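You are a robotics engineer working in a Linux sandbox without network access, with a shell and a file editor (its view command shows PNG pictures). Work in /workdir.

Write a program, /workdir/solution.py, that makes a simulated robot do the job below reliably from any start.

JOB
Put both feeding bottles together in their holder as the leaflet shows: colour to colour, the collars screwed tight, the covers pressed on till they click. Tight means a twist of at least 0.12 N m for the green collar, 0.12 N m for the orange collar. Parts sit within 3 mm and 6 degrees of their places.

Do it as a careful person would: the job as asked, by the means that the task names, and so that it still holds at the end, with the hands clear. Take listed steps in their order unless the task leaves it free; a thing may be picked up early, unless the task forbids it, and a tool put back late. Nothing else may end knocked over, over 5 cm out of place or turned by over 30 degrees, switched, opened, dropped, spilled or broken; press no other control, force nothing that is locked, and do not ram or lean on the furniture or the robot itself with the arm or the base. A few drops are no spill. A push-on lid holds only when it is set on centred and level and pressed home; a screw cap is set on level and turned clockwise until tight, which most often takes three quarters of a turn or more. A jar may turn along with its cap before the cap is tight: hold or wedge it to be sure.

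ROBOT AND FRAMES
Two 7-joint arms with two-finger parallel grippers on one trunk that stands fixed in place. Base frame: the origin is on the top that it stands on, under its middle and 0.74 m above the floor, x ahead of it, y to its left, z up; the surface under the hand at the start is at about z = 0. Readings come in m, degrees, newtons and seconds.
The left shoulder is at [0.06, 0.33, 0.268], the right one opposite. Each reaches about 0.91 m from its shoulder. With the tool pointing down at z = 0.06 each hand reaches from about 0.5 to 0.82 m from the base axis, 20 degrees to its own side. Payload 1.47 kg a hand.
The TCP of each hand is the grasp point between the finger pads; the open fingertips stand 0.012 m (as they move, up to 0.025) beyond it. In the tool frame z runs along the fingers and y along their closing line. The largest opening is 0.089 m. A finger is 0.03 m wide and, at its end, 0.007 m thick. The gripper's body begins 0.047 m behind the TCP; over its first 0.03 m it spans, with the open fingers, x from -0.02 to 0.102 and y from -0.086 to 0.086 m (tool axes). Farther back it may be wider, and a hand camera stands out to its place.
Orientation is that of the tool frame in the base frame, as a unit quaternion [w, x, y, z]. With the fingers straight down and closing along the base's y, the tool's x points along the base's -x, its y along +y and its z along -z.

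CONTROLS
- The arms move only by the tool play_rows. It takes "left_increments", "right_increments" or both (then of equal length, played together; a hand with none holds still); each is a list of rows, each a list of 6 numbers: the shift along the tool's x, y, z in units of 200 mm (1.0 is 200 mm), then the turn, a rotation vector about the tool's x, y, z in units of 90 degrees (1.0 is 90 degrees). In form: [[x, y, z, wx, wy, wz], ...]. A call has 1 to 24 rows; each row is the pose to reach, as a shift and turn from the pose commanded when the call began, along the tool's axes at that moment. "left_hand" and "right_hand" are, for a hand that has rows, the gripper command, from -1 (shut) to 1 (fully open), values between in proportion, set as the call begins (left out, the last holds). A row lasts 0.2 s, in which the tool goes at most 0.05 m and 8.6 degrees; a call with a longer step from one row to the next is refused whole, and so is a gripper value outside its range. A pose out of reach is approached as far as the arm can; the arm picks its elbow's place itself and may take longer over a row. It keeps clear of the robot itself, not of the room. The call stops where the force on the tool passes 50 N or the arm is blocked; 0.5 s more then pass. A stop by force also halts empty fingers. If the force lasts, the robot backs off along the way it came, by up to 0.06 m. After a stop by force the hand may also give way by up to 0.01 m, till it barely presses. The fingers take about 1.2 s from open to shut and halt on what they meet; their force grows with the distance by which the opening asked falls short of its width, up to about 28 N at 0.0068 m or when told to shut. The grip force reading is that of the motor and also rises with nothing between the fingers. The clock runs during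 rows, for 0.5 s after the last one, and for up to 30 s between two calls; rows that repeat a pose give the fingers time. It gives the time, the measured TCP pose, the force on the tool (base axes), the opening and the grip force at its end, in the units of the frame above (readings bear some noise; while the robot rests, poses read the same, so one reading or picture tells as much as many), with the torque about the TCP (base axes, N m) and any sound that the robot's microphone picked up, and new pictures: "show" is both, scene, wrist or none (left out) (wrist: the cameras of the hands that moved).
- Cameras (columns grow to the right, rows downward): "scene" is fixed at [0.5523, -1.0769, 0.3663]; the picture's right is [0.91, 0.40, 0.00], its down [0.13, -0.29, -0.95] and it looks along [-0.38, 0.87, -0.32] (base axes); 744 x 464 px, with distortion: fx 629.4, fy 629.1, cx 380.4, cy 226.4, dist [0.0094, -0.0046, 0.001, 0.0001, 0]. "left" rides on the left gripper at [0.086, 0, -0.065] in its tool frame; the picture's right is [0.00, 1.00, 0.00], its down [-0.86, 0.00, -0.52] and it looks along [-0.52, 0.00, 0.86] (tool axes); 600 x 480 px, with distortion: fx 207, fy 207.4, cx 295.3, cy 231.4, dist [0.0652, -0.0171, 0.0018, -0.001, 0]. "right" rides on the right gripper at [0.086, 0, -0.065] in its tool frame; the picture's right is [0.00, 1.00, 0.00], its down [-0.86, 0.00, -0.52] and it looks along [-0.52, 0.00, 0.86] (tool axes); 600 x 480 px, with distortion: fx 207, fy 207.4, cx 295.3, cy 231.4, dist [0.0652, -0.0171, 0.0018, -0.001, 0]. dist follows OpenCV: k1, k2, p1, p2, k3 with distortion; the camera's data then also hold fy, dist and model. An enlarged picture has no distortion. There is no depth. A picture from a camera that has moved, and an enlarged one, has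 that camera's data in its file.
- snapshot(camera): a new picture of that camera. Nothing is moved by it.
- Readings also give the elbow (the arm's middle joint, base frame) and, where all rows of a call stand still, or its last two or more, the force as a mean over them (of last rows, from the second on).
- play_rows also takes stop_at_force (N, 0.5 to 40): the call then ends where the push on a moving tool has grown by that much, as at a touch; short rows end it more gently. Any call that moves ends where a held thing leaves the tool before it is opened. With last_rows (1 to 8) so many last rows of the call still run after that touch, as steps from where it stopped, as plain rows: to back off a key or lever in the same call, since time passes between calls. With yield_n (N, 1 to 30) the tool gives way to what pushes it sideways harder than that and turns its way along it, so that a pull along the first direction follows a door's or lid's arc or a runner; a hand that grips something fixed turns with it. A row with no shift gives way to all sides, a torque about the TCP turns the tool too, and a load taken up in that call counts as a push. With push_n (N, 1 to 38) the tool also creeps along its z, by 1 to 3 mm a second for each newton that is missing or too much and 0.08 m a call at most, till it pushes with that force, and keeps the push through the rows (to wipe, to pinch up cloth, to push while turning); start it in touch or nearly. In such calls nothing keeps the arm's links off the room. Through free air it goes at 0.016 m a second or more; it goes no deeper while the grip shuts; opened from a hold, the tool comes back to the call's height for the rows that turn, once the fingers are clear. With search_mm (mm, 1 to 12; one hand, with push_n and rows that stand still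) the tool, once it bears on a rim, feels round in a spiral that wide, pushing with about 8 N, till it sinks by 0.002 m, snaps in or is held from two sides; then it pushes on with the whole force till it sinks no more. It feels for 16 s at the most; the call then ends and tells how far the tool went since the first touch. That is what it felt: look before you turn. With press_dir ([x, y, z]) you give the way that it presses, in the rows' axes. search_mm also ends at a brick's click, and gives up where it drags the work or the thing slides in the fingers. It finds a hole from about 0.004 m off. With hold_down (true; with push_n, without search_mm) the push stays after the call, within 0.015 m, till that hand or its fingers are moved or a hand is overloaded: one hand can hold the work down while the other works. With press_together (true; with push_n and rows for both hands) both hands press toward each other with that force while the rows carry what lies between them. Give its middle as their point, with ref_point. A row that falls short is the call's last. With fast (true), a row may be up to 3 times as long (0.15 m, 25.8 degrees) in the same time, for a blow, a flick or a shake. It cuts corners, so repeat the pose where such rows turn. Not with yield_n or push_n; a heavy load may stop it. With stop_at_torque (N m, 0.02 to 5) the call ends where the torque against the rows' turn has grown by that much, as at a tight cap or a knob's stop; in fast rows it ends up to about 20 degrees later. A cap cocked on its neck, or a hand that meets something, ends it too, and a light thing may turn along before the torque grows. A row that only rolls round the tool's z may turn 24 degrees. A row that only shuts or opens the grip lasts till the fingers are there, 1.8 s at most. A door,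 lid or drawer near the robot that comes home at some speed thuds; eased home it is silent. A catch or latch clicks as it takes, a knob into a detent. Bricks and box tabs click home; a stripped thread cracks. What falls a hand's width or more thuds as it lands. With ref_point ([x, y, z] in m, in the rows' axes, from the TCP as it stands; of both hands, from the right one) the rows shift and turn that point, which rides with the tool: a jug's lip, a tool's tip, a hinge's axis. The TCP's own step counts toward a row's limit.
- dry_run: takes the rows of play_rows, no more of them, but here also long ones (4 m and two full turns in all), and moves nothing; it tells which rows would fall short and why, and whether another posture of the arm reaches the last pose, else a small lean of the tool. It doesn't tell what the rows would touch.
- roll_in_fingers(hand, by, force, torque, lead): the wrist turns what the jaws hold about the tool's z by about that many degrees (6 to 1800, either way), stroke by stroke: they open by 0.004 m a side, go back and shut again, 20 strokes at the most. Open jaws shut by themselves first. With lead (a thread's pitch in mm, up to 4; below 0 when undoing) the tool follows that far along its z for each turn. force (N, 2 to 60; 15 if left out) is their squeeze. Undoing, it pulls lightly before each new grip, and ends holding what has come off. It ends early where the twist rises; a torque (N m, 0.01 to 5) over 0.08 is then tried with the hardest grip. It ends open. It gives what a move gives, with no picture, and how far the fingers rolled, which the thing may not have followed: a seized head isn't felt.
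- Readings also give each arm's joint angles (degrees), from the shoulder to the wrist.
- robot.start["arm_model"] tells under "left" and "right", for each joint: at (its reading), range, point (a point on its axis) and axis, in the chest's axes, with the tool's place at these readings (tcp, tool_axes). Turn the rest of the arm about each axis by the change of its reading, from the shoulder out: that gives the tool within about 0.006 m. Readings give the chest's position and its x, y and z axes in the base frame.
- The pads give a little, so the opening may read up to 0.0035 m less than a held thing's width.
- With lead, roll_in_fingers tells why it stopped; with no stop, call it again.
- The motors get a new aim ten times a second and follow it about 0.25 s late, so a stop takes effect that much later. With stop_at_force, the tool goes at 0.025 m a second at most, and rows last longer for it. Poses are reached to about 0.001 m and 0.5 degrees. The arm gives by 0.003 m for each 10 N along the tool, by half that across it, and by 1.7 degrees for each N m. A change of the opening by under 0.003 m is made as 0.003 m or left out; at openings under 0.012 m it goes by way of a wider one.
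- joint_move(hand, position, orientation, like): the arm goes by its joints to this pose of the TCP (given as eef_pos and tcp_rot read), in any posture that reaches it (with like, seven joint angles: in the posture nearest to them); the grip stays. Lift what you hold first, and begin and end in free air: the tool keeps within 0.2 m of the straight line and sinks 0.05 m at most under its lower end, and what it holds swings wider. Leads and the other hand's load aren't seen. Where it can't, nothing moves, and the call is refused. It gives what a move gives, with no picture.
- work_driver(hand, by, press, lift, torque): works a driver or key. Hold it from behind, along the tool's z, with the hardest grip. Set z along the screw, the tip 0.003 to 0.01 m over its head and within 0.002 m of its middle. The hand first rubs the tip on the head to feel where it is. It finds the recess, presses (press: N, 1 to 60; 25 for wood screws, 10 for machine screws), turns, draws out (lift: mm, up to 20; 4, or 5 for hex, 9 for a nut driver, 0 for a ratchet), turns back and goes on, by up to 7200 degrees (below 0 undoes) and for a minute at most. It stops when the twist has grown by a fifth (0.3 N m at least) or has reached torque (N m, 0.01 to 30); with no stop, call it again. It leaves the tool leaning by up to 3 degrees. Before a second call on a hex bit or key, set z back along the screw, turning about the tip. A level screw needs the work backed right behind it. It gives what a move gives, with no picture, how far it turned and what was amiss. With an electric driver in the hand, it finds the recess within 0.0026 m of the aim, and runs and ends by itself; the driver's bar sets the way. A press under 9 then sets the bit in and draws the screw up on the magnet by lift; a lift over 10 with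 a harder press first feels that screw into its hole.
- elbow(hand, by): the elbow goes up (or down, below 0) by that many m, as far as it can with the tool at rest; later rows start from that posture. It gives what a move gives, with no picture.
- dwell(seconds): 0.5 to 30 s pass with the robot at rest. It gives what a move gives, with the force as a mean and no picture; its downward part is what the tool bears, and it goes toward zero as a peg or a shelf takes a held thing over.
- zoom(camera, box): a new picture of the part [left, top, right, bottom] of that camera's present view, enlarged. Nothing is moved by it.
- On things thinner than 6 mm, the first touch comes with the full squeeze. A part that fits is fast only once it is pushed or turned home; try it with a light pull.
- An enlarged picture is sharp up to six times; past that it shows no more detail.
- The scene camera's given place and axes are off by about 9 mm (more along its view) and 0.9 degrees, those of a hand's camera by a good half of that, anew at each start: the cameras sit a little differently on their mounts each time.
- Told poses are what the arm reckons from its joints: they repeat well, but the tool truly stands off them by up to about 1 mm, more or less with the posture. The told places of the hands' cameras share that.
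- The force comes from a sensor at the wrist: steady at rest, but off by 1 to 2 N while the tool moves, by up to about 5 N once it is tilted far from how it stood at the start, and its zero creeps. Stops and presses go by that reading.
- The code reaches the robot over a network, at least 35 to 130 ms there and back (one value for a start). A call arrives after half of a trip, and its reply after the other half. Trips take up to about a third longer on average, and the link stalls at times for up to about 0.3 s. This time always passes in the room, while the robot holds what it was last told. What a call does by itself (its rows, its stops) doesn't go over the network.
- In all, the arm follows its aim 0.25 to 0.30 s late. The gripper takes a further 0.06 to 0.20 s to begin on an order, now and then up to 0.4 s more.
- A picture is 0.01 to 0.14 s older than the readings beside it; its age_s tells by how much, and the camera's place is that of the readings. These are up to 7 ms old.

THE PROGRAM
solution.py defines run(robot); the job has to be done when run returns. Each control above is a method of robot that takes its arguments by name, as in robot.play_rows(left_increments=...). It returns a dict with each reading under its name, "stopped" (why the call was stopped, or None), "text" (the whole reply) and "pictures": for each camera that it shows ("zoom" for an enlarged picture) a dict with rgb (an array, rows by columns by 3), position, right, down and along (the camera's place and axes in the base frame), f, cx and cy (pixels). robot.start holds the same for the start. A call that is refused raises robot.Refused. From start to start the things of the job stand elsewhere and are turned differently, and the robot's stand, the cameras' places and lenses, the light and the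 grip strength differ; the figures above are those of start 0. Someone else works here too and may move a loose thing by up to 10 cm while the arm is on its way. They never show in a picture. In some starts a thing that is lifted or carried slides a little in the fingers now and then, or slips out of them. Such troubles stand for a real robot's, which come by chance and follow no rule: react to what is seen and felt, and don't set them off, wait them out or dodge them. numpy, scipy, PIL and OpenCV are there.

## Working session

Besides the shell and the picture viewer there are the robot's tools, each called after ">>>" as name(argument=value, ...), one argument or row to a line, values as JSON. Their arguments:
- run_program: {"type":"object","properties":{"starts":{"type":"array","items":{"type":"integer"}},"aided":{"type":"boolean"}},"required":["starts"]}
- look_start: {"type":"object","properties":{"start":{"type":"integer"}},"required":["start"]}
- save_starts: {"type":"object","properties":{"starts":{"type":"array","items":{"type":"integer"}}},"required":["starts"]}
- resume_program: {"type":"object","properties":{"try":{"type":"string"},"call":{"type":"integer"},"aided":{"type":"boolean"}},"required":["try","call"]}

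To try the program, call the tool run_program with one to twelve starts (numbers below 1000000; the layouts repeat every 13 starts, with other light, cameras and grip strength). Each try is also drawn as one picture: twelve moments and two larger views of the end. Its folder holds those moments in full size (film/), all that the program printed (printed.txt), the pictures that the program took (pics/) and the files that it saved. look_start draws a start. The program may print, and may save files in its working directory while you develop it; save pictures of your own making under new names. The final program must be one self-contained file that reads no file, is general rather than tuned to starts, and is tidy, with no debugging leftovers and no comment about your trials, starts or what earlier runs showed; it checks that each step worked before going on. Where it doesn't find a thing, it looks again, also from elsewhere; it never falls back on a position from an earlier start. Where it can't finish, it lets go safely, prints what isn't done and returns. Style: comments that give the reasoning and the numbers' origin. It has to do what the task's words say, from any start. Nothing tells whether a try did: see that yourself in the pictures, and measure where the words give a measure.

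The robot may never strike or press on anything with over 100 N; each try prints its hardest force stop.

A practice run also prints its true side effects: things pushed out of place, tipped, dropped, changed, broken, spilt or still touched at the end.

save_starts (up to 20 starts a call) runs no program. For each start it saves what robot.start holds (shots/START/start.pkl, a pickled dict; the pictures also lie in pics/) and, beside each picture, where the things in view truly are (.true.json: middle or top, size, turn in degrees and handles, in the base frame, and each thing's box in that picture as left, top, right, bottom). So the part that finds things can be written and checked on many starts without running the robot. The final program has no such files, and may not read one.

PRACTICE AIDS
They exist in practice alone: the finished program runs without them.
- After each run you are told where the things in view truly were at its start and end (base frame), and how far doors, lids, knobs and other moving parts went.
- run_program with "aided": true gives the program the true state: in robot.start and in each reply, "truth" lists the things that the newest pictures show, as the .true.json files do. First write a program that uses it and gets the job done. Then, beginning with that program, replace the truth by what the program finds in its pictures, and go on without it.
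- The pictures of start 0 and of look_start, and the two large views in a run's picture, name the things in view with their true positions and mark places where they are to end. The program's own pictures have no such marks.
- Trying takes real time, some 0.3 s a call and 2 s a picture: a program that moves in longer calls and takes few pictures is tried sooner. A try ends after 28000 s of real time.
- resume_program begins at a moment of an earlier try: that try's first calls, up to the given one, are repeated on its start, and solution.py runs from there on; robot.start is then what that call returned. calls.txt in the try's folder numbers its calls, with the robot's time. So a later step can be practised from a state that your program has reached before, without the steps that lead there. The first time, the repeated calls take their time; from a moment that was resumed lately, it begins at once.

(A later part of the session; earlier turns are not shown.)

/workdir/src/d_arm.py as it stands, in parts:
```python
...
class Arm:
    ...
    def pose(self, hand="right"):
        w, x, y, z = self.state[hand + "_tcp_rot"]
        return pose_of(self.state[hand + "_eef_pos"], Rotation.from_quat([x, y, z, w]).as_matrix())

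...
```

```bash
cd /workdir; pkill -f "sleep 60"; pkill -f mem.txt; tail -5 out/mem.txt; cat > dev/tr.sh <<'EOF'
#!/bin/bash
# context round the troubles of a run
grep -v "dry:" /workdir/runs/$1/log.txt | grep -vE "^    #[0-9]+ t=[0-9.]+ \[[0-9]+, 1.0\]" | sed -e 's/; the commanded pose.*//' -e 's/the force on the tool changed by as much as was asked/touch/' -e 's/ (right hand)//' | cut -c1-${4:-190} | grep -B${2:-7} -A${3:-6} TROUBLE
EOF
chmod +x dev/tr.sh; dev/tr.sh 025_start40; echo ======; dev/tr.sh 025_start45 4 8
```

```text
%CPU/RSS 2.2/397952 0.1/16344 0.2/14144 0.6/13872 0.0/4196 0.0/4192 
%CPU/RSS 2.3/398016 0.1/16348 0.2/14636 0.6/13872 0.0/4204 0.0/4196 
%CPU/RSS 0.1/16348 0.2/14124 0.6/13872 0.0/4212 0.0/3796 0.0/3480 
Terminated                 sleep 60
%CPU/RSS 0.6/13872 0.2/13140 0.0/4228 0.0/3796 0.0/3532 0.0/3360 
    #244 t=318.4 [3] p=[ 293.6 -337.   199.8] tw=68 ln=0.2 F=[0.2, -0.1, 0.0] T=0.0 w=59.5 g=0.1  
  measure orange collar pic63 moved=[ 0.  -0.7] score=0.53 err=[-0.7  0.8  0. ] tilt=0
pick_standing green cover #245
    #248 t=321.5 [10, 0.56] p=[ 169.3 -111.4  150.4] tw=-0 ln=0.4 F=[0.4, -0.1, 0.1] T=0.0 w=69.7 g=0.1  
  measure green cover pic64 moved=[ 1.2 -1.4] score=0.67 err=[-0.9  0.2  0. ] tilt=0
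    #250 t=323.1 [4] p=[ 173.2 -111.7   79.3] tw=1 ln=0.2 F=[0.2, -0.1, 0.3] T=-0.01 w=69.7 g=0.1  
    #251 t=326.1 [11, 6] p=[ 171.9 -111.3   26.4] tw=0 ln=0.4 F=[0.3, 0.5, 0.4] T=0.0 w=69.7 g=0.0  
  TROUBLE the green cover is not where it was
  measure green cover pic65 moved=[ 7.2 -4.7] score=0.08 err=[12.3 52.5  0. ] tilt=0
    #253 t=327.1 [1, 0.57] p=[ 171.9 -111.6   26.3] tw=0 ln=0.4 F=[0.2, 0.0, 0.1] T=-0.01 w=69.7 g=0.0  
look_round  #253
    #254 t=329.1 [7] p=[ 172.8 -112.8  339.8] tw=1 ln=0.1 F=[0.2, 0.0, -0.1] T=-0.01 w=69.7 g=0.1  
    #255 t=332.1 [] p=[ 386.1 -481.9  360. ] tw=0 ln=0.2 F=[0.1, -0.1, 0.0] T=0.0 w=69.7 g=0.0  
  found ['socg [199, -281]', 'soco [293, -338]', 'covg [166, -167]', 'covo [533, -491]'] missing []
--
  measure green cover pic77 moved=[-0.7 -0.1] score=0.45 err=[-0.3  0.3  1. ] tilt=0
    #287 t=364.0 [2] p=[ 199.9 -280.6  205.3] tw=-0 ln=0.3 F=[0.3, -0.1, 0.1] T=0.0 w=0.0 g=22.1  
    #288 t=365.0 [2, 4] p=[ 200.4 -280.7  197.8] tw=0 ln=0.3 F=[0.0, -0.3, 1.1] T=0.0 w=0.0 g=21.9  
    #289 t=368.0 [12, 30] p=[ 201.7 -279.7  195.8] tw=-0 ln=0.6 F=[-2.4, -1.3, 28.9] T=-0.01 w=0.0 g=22.6 ['heard: snap'] snap
    #290 t=369.2 [3] p=[ 200.2 -281.7  235.4] tw=0 ln=0.3 F=[0.3, -0.2, 0.0] T=0.01 w=0.0 g=22.2  
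  measure green cover pic78 moved=[4. 1.] score=0.36 err=[2.7 1.3 0. ] tilt=0
  measure green bottle pic79 moved=[0.4 0.3] score=0.35 err=[-0.9  0.6  0. ] tilt=0
  TROUBLE the green cover does not sit right
    #293 t=371.2 [1, 0.43] p=[ 200.4 -281.6  235.5] tw=0 ln=0.3 F=[0.2, 0.0, 0.2] T=0.0 w=63.7 g=0.1  
look_round  #293
    #294 t=372.4 [3] p=[ 200.7 -281.6  340. ] tw=0 ln=0.3 F=[0.1, -0.2, -0.1] T=0.0 w=63.7 g=0.0  
    #295 t=374.9 [] p=[ 386.4 -481.9  359.9] tw=-0 ln=0.1 F=[0.1, -0.1, 0.1] T=0.0 w=63.7 g=0.0  
  found ['socg [200, -280]', 'soco [293, -338]', 'covo [533, -491]'] missing ['green cover']
pick_standing orange cover #305
  TROUBLE no way to take the orange cover
    #453 t=404.2 [1, 0.99] p=[ -67.9 -176.5  219.7] tw=0 ln=0.0 F=[0.3, 0.0, 0.2] T=-0.01 w=88.4 g=0.0  
look_round  #453
    #454 t=405.4 [3] p=[ -68.6 -175.7  340.3] tw=0 ln=0.2 F=[0.2, -0.2, -0.1] T=-0.01 w=88.4 g=0.1  
    #455 t=408.8 [] p=[ 386.  -481.1  360.4] tw=-0 ln=0.2 F=[0.2, -0.1, 0.1] T=-0.01 w=88.4 g=0.0  
  found ['socg [200, -280]', 'soco [293, -338]', 'covo [533, -491]'] missing ['green cover']
pick_standing orange cover #465
======
    #249 t=263.0 [3] p=[ 115.1 -199.8  198.7] tw=65 ln=14.7 F=[0.0, 0.4, -0.8] T=0.0 w=59.6 g=0.1  
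  measure green collar pic55 moved=[-1.   0.6] score=0.46 err=[-0.7 -1.3  0. ] tilt=0
pick_standing orange collar #250
    #254 t=267.1 [13, 0.49] p=[ 375.5 -472.   149.5] tw=45 ln=5.3 F=[0.1, 0.2, -0.4] T=0.0 w=65.6 g=0.1  
  TROUBLE the orange collar is not where it was
  measure orange collar pic56 moved=[10.1 -3.5] score=0.01 err=[-7.6 79.5  0. ] tilt=0
    #256 t=268.2 [1, 0.47] p=[ 375.6 -471.8  149.7] tw=45 ln=5.3 F=[0.1, 0.1, -0.4] T=-0.01 w=65.6 g=0.0  
look_round  #256
    #257 t=269.9 [5] p=[ 375.5 -471.8  340.9] tw=45 ln=5.3 F=[0.2, 0.3, -0.6] T=-0.01 w=65.6 g=0.1  
    #258 t=272.9 [] p=[ 386.5 -482.7  359.5] tw=-0 ln=0.3 F=[0.3, 0.2, -0.4] T=0.0 w=65.6 g=0.1  
  found ['socg [115, -201]', 'soco [186, -287]', 'colo [395, -556]', 'covg [107, 40]', 'covo [414, -387]'] missing []
pick_standing orange collar #268
    #272 t=289.4 [18, 0.49] p=[ 393.5 -557.9  148.3] tw=0 ln=5.4 F=[0.0, 0.2, -0.6] T=-0.01 w=65.6 g=0.0  
```

```bash
cd /workdir; dev/tr.sh 025_start41 5 10; echo ======; dev/tr.sh 025_start46 6 10
```

```text
  measure teat of the green bottle pic36 moved=[ 0.5 -0. ] score=0.76 err=[-0.6 -0.5  0. ] tilt=0
    #121 t=128.6 [4] p=[  56.7 -210.    80.3] tw=0 ln=25.9 F=[-0.3, 0.1, 0.1] T=0.05 w=54.9 g=0.0  
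    #122 t=131.3 [10, 6] p=[  56.8 -209.2   32.8] tw=-0 ln=26.0 F=[0.0, -0.3, -0.1] T=0.03 w=54.9 g=0.1  
  measure teat of the green bottle pic37 moved=[ 0.2 -0.7] score=0.62 err=[-0.5 -1.2  0. ] tilt=0
    #124 t=133.5 DROP at p=[  56.7 -209.2   33.1] w=24.9 heard=None
  TROUBLE the part slipped out of the fingers
    #125 t=134.9 [1, 0.1] p=[  56.7 -209.3   33.1] tw=-0 ln=26.0 F=[0.1, -0.3, -0.2] T=0.03 w=48.7 g=0.0  
look_round  #125
    #126 t=137.0 [7] p=[  56.8 -209.4  339.7] tw=-0 ln=25.8 F=[0.0, 0.1, -0.2] T=0.02 w=48.7 g=0.0  
    #127 t=140.0 [] p=[ 386.2 -482.2  360.2] tw=-0 ln=0.3 F=[-0.1, -0.1, 0.1] T=0.0 w=48.7 g=0.0  
  found ['socg [234, -297]', 'soco [279, -398]', 'teag [58, -213]', 'teao [388, -451]', 'colg [-49, -205]', 'colo [400, -541]', 'covg [207, 10]', 'covo [521, -475]'] missing []
pick_standing teat of the green bottle #137
    #140 t=151.7 [4, 0.24] p=[  58.  -210.9  150.3] tw=0 ln=26.1 F=[-0.1, 0.0, 0.0] T=0.04 w=54.9 g=0.1  
  measure teat of the green bottle pic43 moved=[-1.4  0.8] score=0.76 err=[-0.8 -0.4  0. ] tilt=0
    #142 t=153.3 [4] p=[  56.2 -209.5   79.8] tw=-1 ln=26.1 F=[0.1, -0.6, -0.3] T=0.03 w=54.9 g=0.1  
    #143 t=156.3 [10, 6] p=[  56.2 -208.8   33.9] tw=-0 ln=26.0 F=[-0.3, -0.1, -0.1] T=0.05 w=54.9 g=0.0  
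  measure teat of the green bottle pic44 moved=[ 0.2 -0.5] score=0.61 err=[-0.7 -0.9  0. ] tilt=0
    #145 t=158.8 DROP at p=[  56.3 -208.9   33.9] w=32.5 heard=None
  TROUBLE the part slipped out of the fingers
    #146 t=160.2 [1, 0.1] p=[  56.3 -208.9   33.8] tw=-0 ln=26.0 F=[-0.3, -0.2, -0.1] T=0.06 w=49.3 g=0.1  
look_round  #146
    #147 t=162.3 [7] p=[  56.4 -209.4  339.8] tw=-0 ln=25.7 F=[-0.5, -0.1, -0.4] T=0.05 w=49.3 g=0.0  
    #148 t=165.0 [] p=[ 386.1 -483.   359.7] tw=0 ln=0.2 F=[-0.4, 0.0, -0.2] T=0.0 w=49.3 g=0.1  
  found ['socg [234, -297]', 'soco [279, -398]', 'teao [388, -451]', 'colg [-49, -205]', 'colo [400, -541]', 'covg [207, 10]', 'covo [521, -475]'] missing ['teat of the green bottle']
search_for teat of the green bottle #158
  inspect teat of the green bottle pics[50, 51] at [  60. -208.   10.] -> mid [  55.2 -212.    21. ] tilt 0 to 136 s=0.75 3s true [  56. -212.   21.] tilt 0
pick_standing teat of the green bottle #166
    #169 t=187.2 [6, 0.24] p=[  54.8 -209.3  149.7] tw=0 ln=25.7 F=[-0.3, -0.1, -0.2] T=0.05 w=54.9 g=0.1  
  measure teat of the green bottle pic52 moved=[ 0.3 -0.3] score=0.77 err=[-0.5 -0.4  0. ] tilt=0
======
    #140 t=129.0 [4] p=[ 110.3 -150.9   78.5] tw=0 ln=10.4 F=[0.1, 0.1, -0.7] T=-0.01 w=54.8 g=0.1  
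    #141 t=131.6 [10, 6] p=[ 110.7 -149.6   31.5] tw=0 ln=9.9 F=[0.0, 0.0, -0.5] T=0.0 w=54.8 g=0.1  
  measure teat of the green bottle pic37 moved=[ 0.5 -0.1] score=0.64 err=[-0.5  0.2  0. ] tilt=0
    #143 t=133.9 [1, -0.48] p=[ 110.6 -149.6   31.5] tw=0 ln=9.8 F=[0.1, 0.3, -0.3] T=0.0 w=24.0 g=3.1  
put teat of the green bottle #144
    #146 t=137.0 DROP at p=[ 187.3 -205.4  199.4] w=22.4 heard=None
  TROUBLE the part slipped out of the fingers
    #147 t=138.4 [1, 0.1] p=[ 187.3 -205.2  199.6] tw=-1 ln=9.7 F=[0.2, 0.1, -0.3] T=-0.01 w=48.4 g=0.0  
look_round  #147
    #148 t=139.8 [4] p=[ 187.8 -205.1  339.9] tw=-1 ln=9.6 F=[0.2, 0.1, -0.2] T=-0.01 w=48.4 g=0.1  
    #149 t=141.9 [] p=[ 385.7 -482.8  360.1] tw=0 ln=0.2 F=[0.1, 0.1, 0.0] T=-0.01 w=48.4 g=0.1  
  found ['socg [172, -262]', 'soco [262, -323]', 'teao [372, -440]', 'colg [33, -118]', 'colo [339, -562]', 'covg [127, -7]', 'covo [491, -554]'] missing ['teat of the green bottle']
search_for teat of the green bottle #159
  inspect teat of the green bottle pics[44, 45] at [104. -96.  10.] -> mid [ 114.5 -105.4   12.4] tilt 109 to -39 s=0.61 3s true [ 115. -107.   10.] tilt 108
pick_fallen teat of the green bottle #165
    #168 t=167.1 [12, 0.1] p=[108.6 -98.4 166.6] tw=23 ln=29.2 F=[0.1, -0.7, 1.3] T=-0.02 w=49.6 g=0.1 ['right hand out of reach, approached as far as the arm can: row 8 (row 8: joint 2, 4 a
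  TROUBLE the arm did not arrive (out of reach)
    #169 t=167.9 [1, 0.11] p=[108.5 -98.3 166.7] tw=23 ln=29.2 F=[0.2, -0.4, 1.2] T=-0.01 w=49.6 g=0.2  
look_round  #169
    #170 t=169.3 [4] p=[108.  -98.7 340.2] tw=23 ln=29.2 F=[0.3, -0.3, 1.4] T=0.0 w=49.6 g=0.0  
    #171 t=173.1 [] p=[ 386.1 -482.3  360. ] tw=-0 ln=0.1 F=[-0.1, 0.1, 0.0] T=-0.02 w=49.6 g=0.0  
  found ['socg [172, -262]', 'soco [262, -323]', 'teao [372, -440]', 'colg [33, -118]', 'colo [339, -562]', 'covg [127, -7]', 'covo [491, -554]'] missing ['teat of the green bottle']
search_for teat of the green bottle #181
  inspect teat of the green bottle pics[51, 52] at [104. -96.  10.] -> mid [ 114.6 -105.7   12.4] tilt 109 to -39 s=0.61 3s true [ 115. -107.   10.] tilt 108
pick_fallen teat of the green bottle #187
    #191 t=197.7 [6, 0.1] p=[ 110.2 -102.8  130. ] tw=-116 ln=42.1 F=[0.8, -1.1, 1.1] T=-0.04 w=48.4 g=0.0  
    #192 t=199.2 [3] p=[ 109.  -101.3   71.9] tw=-116 ln=42.1 F=[0.5, -0.6, 0.9] T=-0.02 w=48.4 g=0.1  
--
    #228 t=246.4 [8, 0.24] p=[ 372.4 -440.3  149. ] tw=0 ln=0.2 F=[0.0, 0.2, -0.1] T=-0.02 w=55.2 g=0.0  
  measure teat of the orange bottle pic61 moved=[-1.9 -0.8] score=0.78 err=[0.4 0.7 0. ] tilt=0
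    #230 t=248.0 [4] p=[ 370.5 -441.2   76.7] tw=0 ln=0.2 F=[0.4, 0.4, 0.2] T=-0.02 w=55.2 g=0.1  
    #231 t=250.6 [10, 6] p=[ 369.9 -441.7   29. ] tw=0 ln=0.1 F=[0.2, 0.4, 0.2] T=-0.01 w=55.2 g=0.0  
  measure teat of the orange bottle pic62 moved=[ 0.1 -0.5] score=0.76 err=[0.5 0.3 0. ] tilt=0
    #233 t=253.1 DROP at p=[ 369.8 -441.7   28.9] w=32.4 heard=None
  TROUBLE the part slipped out of the fingers
    #234 t=254.6 [1, 0.1] p=[ 369.8 -441.7   28.8] tw=-0 ln=0.0 F=[0.2, 0.3, 0.1] T=-0.01 w=49.2 g=0.1  
look_round  #234
    #235 t=256.6 [7] p=[ 370.  -441.7  340.7] tw=0 ln=0.2 F=[0.1, 0.2, 0.1] T=-0.02 w=49.2 g=0.1  
    #236 t=258.6 [] p=[ 386.5 -481.8  360.2] tw=-0 ln=0.2 F=[-0.1, 0.2, -0.1] T=-0.02 w=49.2 g=0.2  
  found ['socg [172, -263]', 'soco [262, -323]', 'teao [370, -442]', 'colg [33, -118]', 'colo [339, -562]', 'covg [127, -7]', 'covo [491, -554]'] missing []
pick_standing teat of the orange bottle #246
    #249 t=271.9 [14, 0.24] p=[ 370.8 -441.3  149.2] tw=-0 ln=0.6 F=[-0.1, 0.3, 0.2] T=-0.01 w=54.8 g=0.0  
  measure teat of the orange bottle pic68 moved=[0.6 1.7] score=0.78 err=[1.  0.9 0. ] tilt=0
    #251 t=273.4 [4] p=[ 371.6 -439.5   75.6] tw=-0 ln=0.2 F=[0.0, 0.1, -0.2] T=-0.02 w=54.8 g=0.0  
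    #252 t=276.0 [10, 6] p=[ 370.8 -439.7   29.3] tw=-0 ln=0.4 F=[0.0, 0.3, 0.2] T=-0.01 w=54.8 g=0.0  
  measure teat of the orange bottle pic69 moved=[-0.6 -0.3] score=0.76 err=[0.4 0.6 0. ] tilt=0
    #254 t=278.1 DROP at p=[ 371.  -439.8   29.5] w=25.2 heard=None
  TROUBLE the part slipped out of the fingers
Traceback (most recent call last):
  File "solution.py", line 1729, in run
    else: _run(robot)
          ~~~~^^^^^^^
  File "solution.py", line 1602, in run
    job.work()
    ~~~~~~~~^^
  File "solution.py", line 1589, in work
    self.recover(part, failed, troubles.get(part, 0))
    ~~~~~~~~~~~~^^^^^^^^^^^^^^^^^^^^^^^^^^^^^^^^^^^^^
  File "solution.py", line 1711, in recover
    if sum('TROUBLE' in l for l in TXT) > DEV.get('troubles', 4): raise Stop('troubles')
                                                                  ^^^^^^^^^^^^^^^^^^^^^^
<run_path>.Stop: troubles
```

View /workdir/runs/025_start44/film.png

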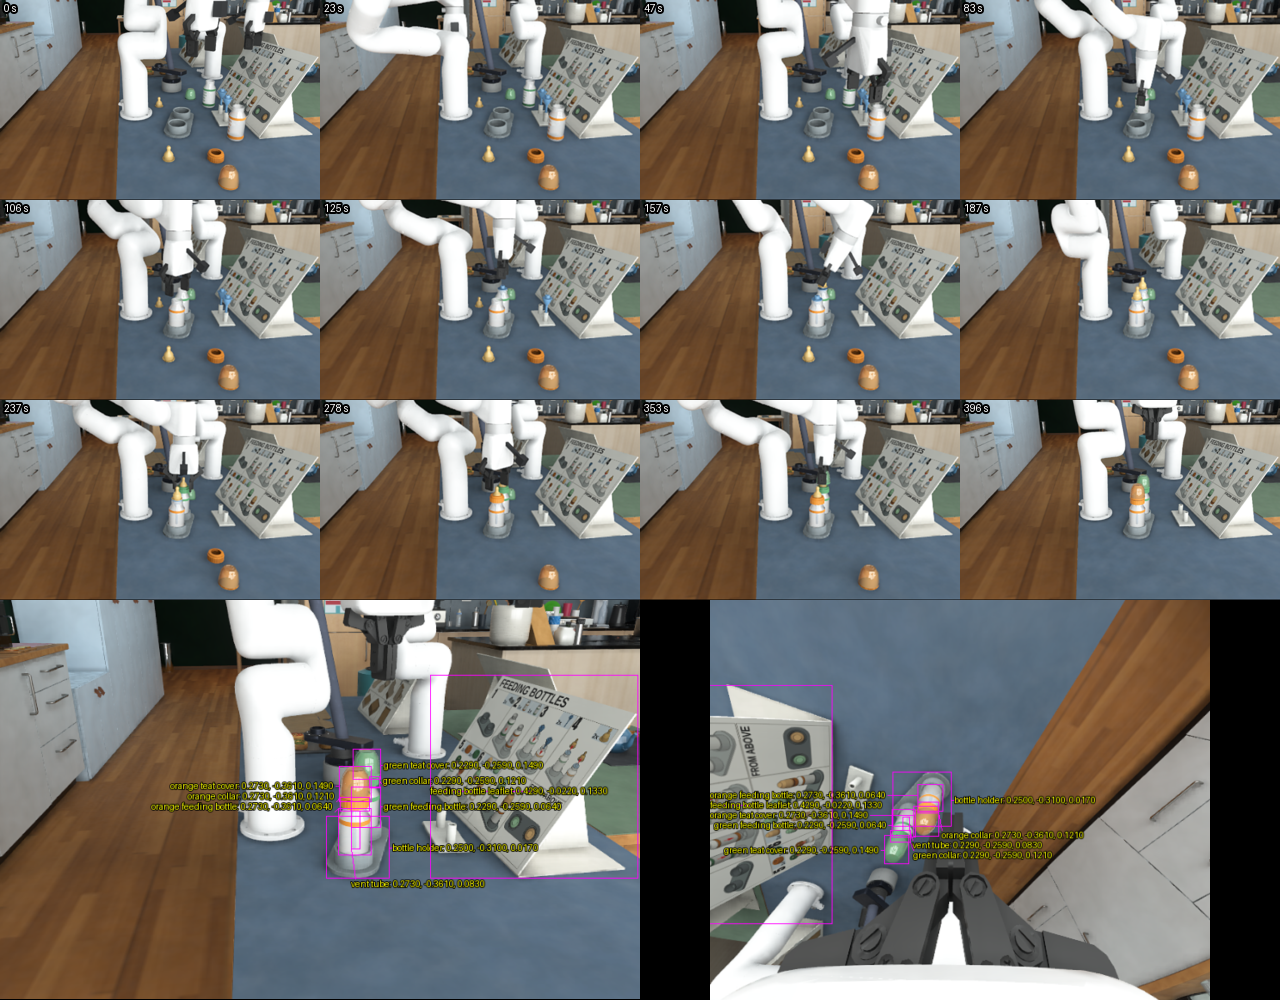

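```bash
cd /workdir; wc -l src/*.py; ls runs | tail -5; cat dev/build.sh
```

```text
  144 src/a_geometry.py
  200 src/b_vision.py
  202 src/c_search.py
  179 src/d_arm.py
  140 src/e_room.py
  275 src/f_look.py
  274 src/g_handle.py
  104 src/h_fasten.py
   85 src/i_run.py
 1603 total
025_start41
025_start42
025_start44
025_start45
025_start46
#!/bin/bash
cd /workdir; cat src/[a-z]_*.py > solution.py
if [ "$1" != final ]; then cat dev/debug.py >> solution.py; [ -n "$2" ] && cat $2 >> solution.py; [ -n "$1" ] && echo "DEV.update($1)" >> solution.py; fi
python3 -c "exec(open('solution.py').read())" && wc -l solution.py
```

```bash
cd /workdir; cat src/a_geometry.py src/b_vision.py
```

```text
import cv2
import numpy as np
from scipy.optimize import least_squares
from scipy.spatial.transform import Rotation

MM = 1e-3
UP = np.array([0.0, 0.0, 1.0])


# ---------------------------------------------------------------- geometry
# A pose is a 4 x 4 matrix; lengths are in metres and angles in degrees.

def pose_of(position, rotation=np.eye(3)):
    pose = np.eye(4)
    pose[:3, :3], pose[:3, 3] = rotation, position
    return pose


def turn(axis_times_degrees):
    return Rotation.from_rotvec(axis_times_degrees, degrees=True).as_matrix()


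def apply(pose, points):
    return points @ pose[:3, :3].T + pose[:3, 3]


def at_height(position, z):
    return np.array([position[0], position[1], z])


def heading(degrees):
    return np.array([np.cos(np.radians(degrees)), np.sin(np.radians(degrees)), 0.0])


def bearing(vector):
    return np.degrees(np.arctan2(vector[1], vector[0]))


def apart(a, b):
    """Distance on the table's plane."""
    return float(np.hypot(a[0] - b[0], a[1] - b[1]))


def wrap(degrees):
    return (degrees + 180) % 360 - 180


def tilt_of(pose):
    return np.degrees(np.arccos(np.clip(pose[2, 2], -1, 1)))


def ramp(value, low, high):
    return np.clip((value - low) / (high - low), 0, 1)


def unit(vectors):
    return vectors / np.maximum(np.linalg.norm(vectors, axis=-1, keepdims=True), 1e-12)


def ray_hits_box(eye, points, low, high):
    """Whether the way from the eye to each point leads through an axis-aligned box."""
    way = points - eye
    way = np.where(np.abs(way) < 1e-9, 1e-9, way)
    a, b = (np.asarray(low) - eye) / way, (np.asarray(high) - eye) / way
    enter, leave = np.minimum(a, b).max(-1), np.maximum(a, b).min(-1)
    return (enter < leave) & (enter < 1) & (leave > 0)


def fingertip(opening):
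    """How far the fingertips stand beyond the TCP: they swing on 55 mm links, hinged 9 mm off the pad."""
    def drop(w):
        return np.sqrt(0.055 ** 2 - (w / 2 - 0.009) ** 2)
    return 0.012 + drop(opening) - drop(0.089)


class Solid:
    """A round part. Profile and rings are (radius, height) in mm; rings are edges seen inside its outline."""

    def __init__(self, profile, rings=(), above=-1.0):
        self.profile = np.array(profile, float) * MM
        self.rings = np.array(rings, float).reshape(-1, 2) * MM
        self.radius, self.height = self.profile.max(0)
        self.above = above * MM
        self.skin = np.array([r * heading(a) + z * UP for r, z in self.profile for a in range(0, 360, 30)])

    def upper(self, above):
        """The same part where only what lies above that height (mm) is in sight."""
        return Solid(self.profile / MM, self.rings / MM, above)

    def edges(self, eye):
        """Points on the edges seen from the eye and each edge's direction, all in the part's frame."""
        reach, side = np.hypot(eye[0], eye[1]), np.arctan2(eye[1], eye[0])
        points, directions, outline = [], [], []

        def add(r, z, angle, direction, on_outline):
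            points.append(np.c_[r * np.cos(angle), r * np.sin(angle), z + 0 * angle])
            directions.append(direction)
            outline.append(np.full(len(angle), on_outline))

        for circles, on_outline in ((self.profile, True), (self.rings, False)):
            for r, z in circles:
                angle = side + np.linspace(0, 2 * np.pi, int(r / (0.3 * MM)) + 4, endpoint=False)
                add(r, z, angle, np.c_[-np.sin(angle), np.cos(angle), 0 * angle], on_outline)
        # Along a wall the outline runs where the line of sight grazes it.
        for (r0, z0), (r1, z1) in zip(self.profile, self.profile[1:]):
            count = int((z1 - z0) / (2 * MM))
            if count:
                slope = (r1 - r0) / (z1 - z0)
                cosine = (r0 + slope * (eye[2] - z0)) / max(reach, 1e-6)
                share = (np.arange(count) + 0.5) / count
                for sign in (-1, 1) if abs(cosine) < 1 else ():
                    angle = np.full(count, side + sign * np.arccos(cosine))
                    add(r0 + share * (r1 - r0), z0 + share * (z1 - z0), angle,
                        np.c_[slope * np.cos(angle), slope * np.sin(angle), np.ones(count)], True)
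        points, directions, outline = map(np.concatenate, (points, directions, outline))
        # A ring must have none of the part before it, an outline none before or behind it.
        steps = np.geomspace(0.7 * MM, 0.11, 36)
        steps = np.r_[steps, -steps]
        line = points[:, None] + steps[:, None] * unit(eye - points)[:, None]
        wall = np.interp(line[..., 2], self.profile[:, 1], self.profile[:, 0], left=0, right=0)
        inside = np.hypot(line[..., 0], line[..., 1]) < wall - 0.05 * MM
        keep = ~inside[:, steps > 0].any(1) & ~(outline & inside.any(1)) & (points[:, 2] > self.above)
        return points[keep], directions[keep]

    def hides(self, eye, points):
        """Whether the part stands between the eye and the points, all in the part's frame."""
        heights = np.linspace(0, self.height, int(self.height / (3 * MM)))
        way = points - eye
        share = (heights - eye[2]) / np.where(np.abs(way[:, 2:]) < 1e-9, 1e-9, way[:, 2:])
        off = np.hypot(eye[0] + share * way[:, :1], eye[1] + share * way[:, 1:2])
        wall = np.interp(heights, self.profile[:, 1], self.profile[:, 0]) + 1.5 * MM
        return ((off < wall) & (share > 0) & (share < 1)).any(1)


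# The parts' sizes, measured in enlarged pictures.
BOTTLE = Solid([(23, 0), (26.1, 3.8), (26.1, 82.2), (18, 96.2), (18, 112.2)],
               rings=[(18, 112.2), (15.3, 112.2), (26.2, 7.9), (26.2, 17.4), (26.2, 74.2), (26.2, 81.9)])
VENT = Solid([(4, 0), (4, 62), (13.7, 80), (13.7, 87.9), (17.5, 88), (17.5, 91.1), (9, 91.2), (9, 99.5), (7.5, 101.1)],
             rings=[(2.9, 101.1), (7.5, 101.1), (17.5, 91.1)])
TEAT = Solid([(17.5, 0), (17.5, 2.6), (13.3, 2.7), (13.3, 13.3), (10.9, 19.5), (5.4, 25.4), (5, 31), (6.2, 36.1),
              (3.7, 41.1)], rings=[(17.5, 2.6)])
COLLAR = Solid([(23.1, 0), (23.1, 16), (20.8, 16.1), (20.8, 22)], rings=[(14, 22), (19.5, 0)])
COVER = Solid([(24.8, 0), (24.8, 4), (24.3, 8), (20.8, 35), (14, 46)])
SOCKET = Solid([(32.6, 0), (32.6, 34.2)], rings=[(32.6, 34.2), (28.8, 34.2)], above=30)


# ---------------------------------------------------------------- pictures

# The hand camera's place in the tool frame, as the data sheet gives it.
MOUNT = pose_of([0.086, 0, -0.0642],
                Rotation.from_matrix(np.array([[0, 1, 0], [-0.856, 0, -0.517], [-0.517, 0, 0.856]]).T).as_matrix())


class View:
    """A picture of the hand camera. `error` is how the camera truly sits against its told place."""

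    def __init__(self, picture, error, opening):
        self.rgb = np.asarray(picture["rgb"], np.float32)
        self.focal = np.array([picture["f"], picture.get("fy", picture["f"])])
        self.centre = np.array([picture["cx"], picture["cy"]])
        self.dist = picture.get("dist")
        axes = np.c_[picture["right"], picture["down"], picture["along"]]
        self.told = pose_of(picture["position"], Rotation.from_matrix(axes).as_matrix())
        self.tool = self.told @ np.linalg.inv(MOUNT)
        self.error, self.opening = error, opening
        self.gradients = {}

    @property
    def camera(self):
        return self.told @ self.error

    def project(self, points):
        local = apply(np.linalg.inv(self.camera), points)
        xy = local[..., :2] / np.maximum(local[..., 2:], 1e-3)
        if self.dist is not None:
            k1, k2, p1, p2, _ = self.dist
            x, y = xy[..., 0], xy[..., 1]
            r2 = x * x + y * y
            # The lens model holds only inside the picture; past its corners it would fold back.
            scale = 1 + k1 * np.minimum(r2, 3.5) + k2 * np.minimum(r2, 3.5) ** 2
            xy = np.stack([x * scale + 2 * p1 * x * y + p2 * (r2 + 2 * x * x),
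                           y * scale + 2 * p2 * x * y + p1 * (r2 + 2 * y * y)], -1)
        return xy * self.focal + self.centre

    def pixels_per_metre(self, point):
        return self.focal[0] / max(apply(np.linalg.inv(self.camera), point)[2], 0.03)

    def sees(self, points):
        """Whether the points lie in the picture and not behind the fingers or the gripper's body."""
        pixel = self.project(points)
        seen = ((pixel > 2) & (pixel < np.array(self.rgb.shape[1::-1]) - 3)).all(-1)
        to_tool = np.linalg.inv(self.tool)
        eye, local = apply(to_tool, self.camera[:3, 3]), apply(to_tool, points)
        pad, tip = self.opening / 2 - 0.8 * MM, fingertip(self.opening) + 1 * MM
        for side in ([1, 1, 1], [1, -1, 1]):
            for low, high in (([-0.0155, pad, -0.03], [0.0155, pad + 0.009, tip]),
                              ([-0.0155, pad, -0.03], [0.0155, pad + 0.016, tip - 0.016]),
                              ([-0.02, pad, -0.1], [0.02, pad + 0.045, tip - 0.04]),
                              ([-0.04, 0, -0.2], [0.04, 0.06, -0.06])):
                seen &= ~ray_hits_box(eye * side, local * side, low, high)
        return seen

    def gradient(self, blur):
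        """Colour gradients along columns and rows. The root evens out bright and dim light."""
        blur = 0.8 * 1.35 ** round(np.log(max(blur / 0.8, 1)) / np.log(1.35))      # few sizes, to save memory
        if blur not in self.gradients:
            self.gradients = dict(list(self.gradients.items())[-3:])
            smooth = cv2.GaussianBlur(np.sqrt(self.rgb / self.rgb.mean()), (0, 0), blur)
            self.gradients[blur] = [cv2.Sobel(smooth, cv2.CV_32F, *order) * blur / 8 for order in ((1, 0), (0, 1))]
        return self.gradients[blur]

    def contrast(self, pixels, normals, blur):
        """Edge strength at the pixels, across the given normals."""
        by_column, by_row = (sample(image, pixels) for image in self.gradient(blur))
        return np.linalg.norm(by_column * normals[..., :1] + by_row * normals[..., 1:], axis=-1)


def sample(image, pixels):
    return cv2.remap(image, pixels.astype(np.float32), None, cv2.INTER_LINEAR)


EDGE = 0.02     # contrast of a faint but real edge; grain stays under half of it


def seen_edges(view, solid, pose, hidden=None):
    """The part's edge points that the view shows (part's frame), with their pixels and picture normals."""
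    points, directions = solid.edges(apply(np.linalg.inv(pose), view.camera[:3, 3]))
    seen = view.sees(apply(pose, points))
    if hidden is not None:
        seen &= ~hidden(view.camera[:3, 3], apply(pose, points))
    points, directions = points[seen], directions[seen]
    pixels = view.project(apply(pose, points))
    along = unit(view.project(apply(pose, points + 0.2 * MM * directions)) - pixels)
    return points, pixels, along[:, ::-1] * [1, -1]


def match_edges(view, solid, pose, reach, hidden=None):
    """For each edge point the pixel of the nearest clear edge within reach, and a weight for it."""
    points, pixels, normals = seen_edges(view, solid, pose, hidden)
    if not len(points):
        return points, pixels, normals, np.zeros(0)
    span = max(reach * view.pixels_per_metre(pose[:3, 3]), 2.0)
    steps = np.linspace(-span, span, 25)
    strength = view.contrast(pixels[:, None] + steps[:, None] * normals[:, None], normals[:, None], span / 5)
    left, middle, right = strength[:, :-2], strength[:, 1:-1], strength[:, 2:]
    merit = (middle >= left) * (middle > right) * np.sqrt(middle) * np.exp(-(steps[1:-1] / span) ** 2)
    best = np.arange(len(points)), merit.argmax(1)
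    left, middle, right = left[best], middle[best], right[best]
    between = 0.5 * (right - left) / np.maximum(2 * middle - left - right, 1e-9)
    offset = steps[1:-1][best[1]] + np.clip(between, -0.5, 0.5) * (steps[1] - steps[0])
    return points, pixels + offset[:, None] * normals, normals, (merit[best] > 0) * ramp(middle, EDGE / 4, EDGE)


def edge_score(views, solid, pose, shifts=np.zeros((1, 3)), blur=0.4 * MM, hidden=None, most=1000):
    """How well the part's edges lie on the pictures' edges, for each shift of the part."""
    total, count = np.zeros(len(shifts)), 0
    for view in views:
        points, _, normals = seen_edges(view, solid, pose, hidden)
        points, normals = (values[::len(points) // most + 1] for values in (points, normals))
        if len(points):
            pixels = view.project(apply(pose, points) + shifts[:, None])
            scale = blur * view.pixels_per_metre(pose[:3, 3])
            across = view.contrast(pixels, normals, scale)
            along = view.contrast(pixels, normals[:, ::-1] * [1, -1], scale)
            # Contrast along an edge speaks against it, so clutter earns nothing.
            total += ((across - along) / (across + along + EDGE)).sum(1)
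            count += len(points)
    return total / max(count, 30)


def fit_edges(views, solid, pose, spread, hidden=None, reaches=(3, 2, 1.2, 0.8)):
    """The pose near the given one at which the edges fit best.

    spread: how far the part may be off, along (m) and about (degrees) the x, y, z of its present frame.
    """
    spread, start, change = np.array(spread, float), pose, np.zeros(6)

    def moved(by):
        return start @ pose_of(by[:3] * spread[:3], turn(by[3:] * spread[3:]))

    for reach in np.array(reaches) * MM:
        matches = [(view, view.pixels_per_metre(pose[:3, 3]), *match_edges(view, solid, pose, reach, hidden))
                   for view in views]

        def misfit(by):
            parts = [by * 0.3]
            for view, scale, points, pixels, normals, weights in matches:
                off = ((view.project(apply(moved(by), points)) - pixels) * normals).sum(1)
                parts.append(weights * off / max(0.3 * reach * scale, 0.5))
            return np.concatenate(parts)

        change = least_squares(misfit, change, loss="cauchy", x_scale=1.0, max_nfev=8).x
        pose = moved(change)
    return pose


def fit_standing(views, solid, position, reach, hidden=None):
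    """Where an upright part of known height stands within reach of the position, and its edge score."""
    step = max(reach / 10, 1 * MM)
    line = np.arange(-reach, reach + step / 2, step)
    shifts = np.array([(x, y, 0) for x in line for y in line if np.hypot(x, y) <= reach])
    pose = pose_of(position)
    pose[:3, 3] += shifts[edge_score(views, solid, pose, shifts, 0.6 * step, hidden).argmax()]
    pose = fit_edges(views, solid, pose, [0.005, 0.005, 0, 0, 0, 0], hidden)
    return pose[:3, 3], edge_score(views, solid, pose, hidden=hidden)[0]


def fit_any_pose(views, solid, anchors, point, hidden=None):
    """The pose and edge score of a part that may lie any way, with one of the anchors on its axis near the point."""
    line = np.arange(-0.015, 0.0151, 0.003)
    shifts = np.array([(x, y, z) for x in line for y in line for z in line if np.linalg.norm((x, y, z)) < 0.0165])
    tries = []
    for tilt in range(0, 181, 15):
        for side in np.linspace(0, 360, max(round(24 * np.sin(np.radians(tilt))), 1), endpoint=False):
            for anchor in anchors:
                pose = pose_of(point, turn(side * UP) @ turn([0, tilt, 0])) @ pose_of(-anchor * UP)
                # Nothing reaches into the table.
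                possible = shifts[shifts[:, 2] + apply(pose, solid.skin)[:, 2].min() > -0.006]
                if len(possible):
                    scores = edge_score(views, solid, pose, possible, 2 * MM, hidden, most=50)
                    tries.append((scores.max(), tilt, pose_of(possible[scores.argmax()]) @ pose))
    tries.sort(key=lambda item: -item[0])
    # Standing, lying and upside down can look much alike, so the best of each kind gets a closer fit.
    starts = [item for low, high in ((0, 1), (1, 50), (50, 130), (130, 181))
              for item in [item for item in tries if low <= item[1] < high][:6 if low == 50 else 2]]
    poses = [fit_edges(views, solid, pose, [0.01, 0.01, 0.01, 15, 15, 0], hidden, (6, 4, 3, 2, 1.2, 0.8))
             for _, _, pose in starts]
    scores = [edge_score(views, solid, pose, hidden=hidden)[0] for pose in poses]
    return (poses[np.argmax(scores)], max(scores)) if poses else (None, 0)


class Outline:
    """The edges of a gripped part just as one picture shows them, squashed or not; stands in for its Solid."""

    def __init__(self, view, solid, pose):
        points, pixels, normals, weights = match_edges(view, solid, pose, 2 * MM)
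        picture_axes = (pose[:3, :3].T @ view.camera[:3, :2]).T
        depth = apply(np.linalg.inv(view.camera) @ pose, points)[:, 2:]
        points = points + (pixels - view.project(apply(pose, points))) * depth / view.focal @ picture_axes
        self.points = points[weights > 0.7]
        self.directions = (normals[:, ::-1] * [-1, 1] @ picture_axes)[weights > 0.7]

    def edges(self, eye):
        return self.points, self.directions
```

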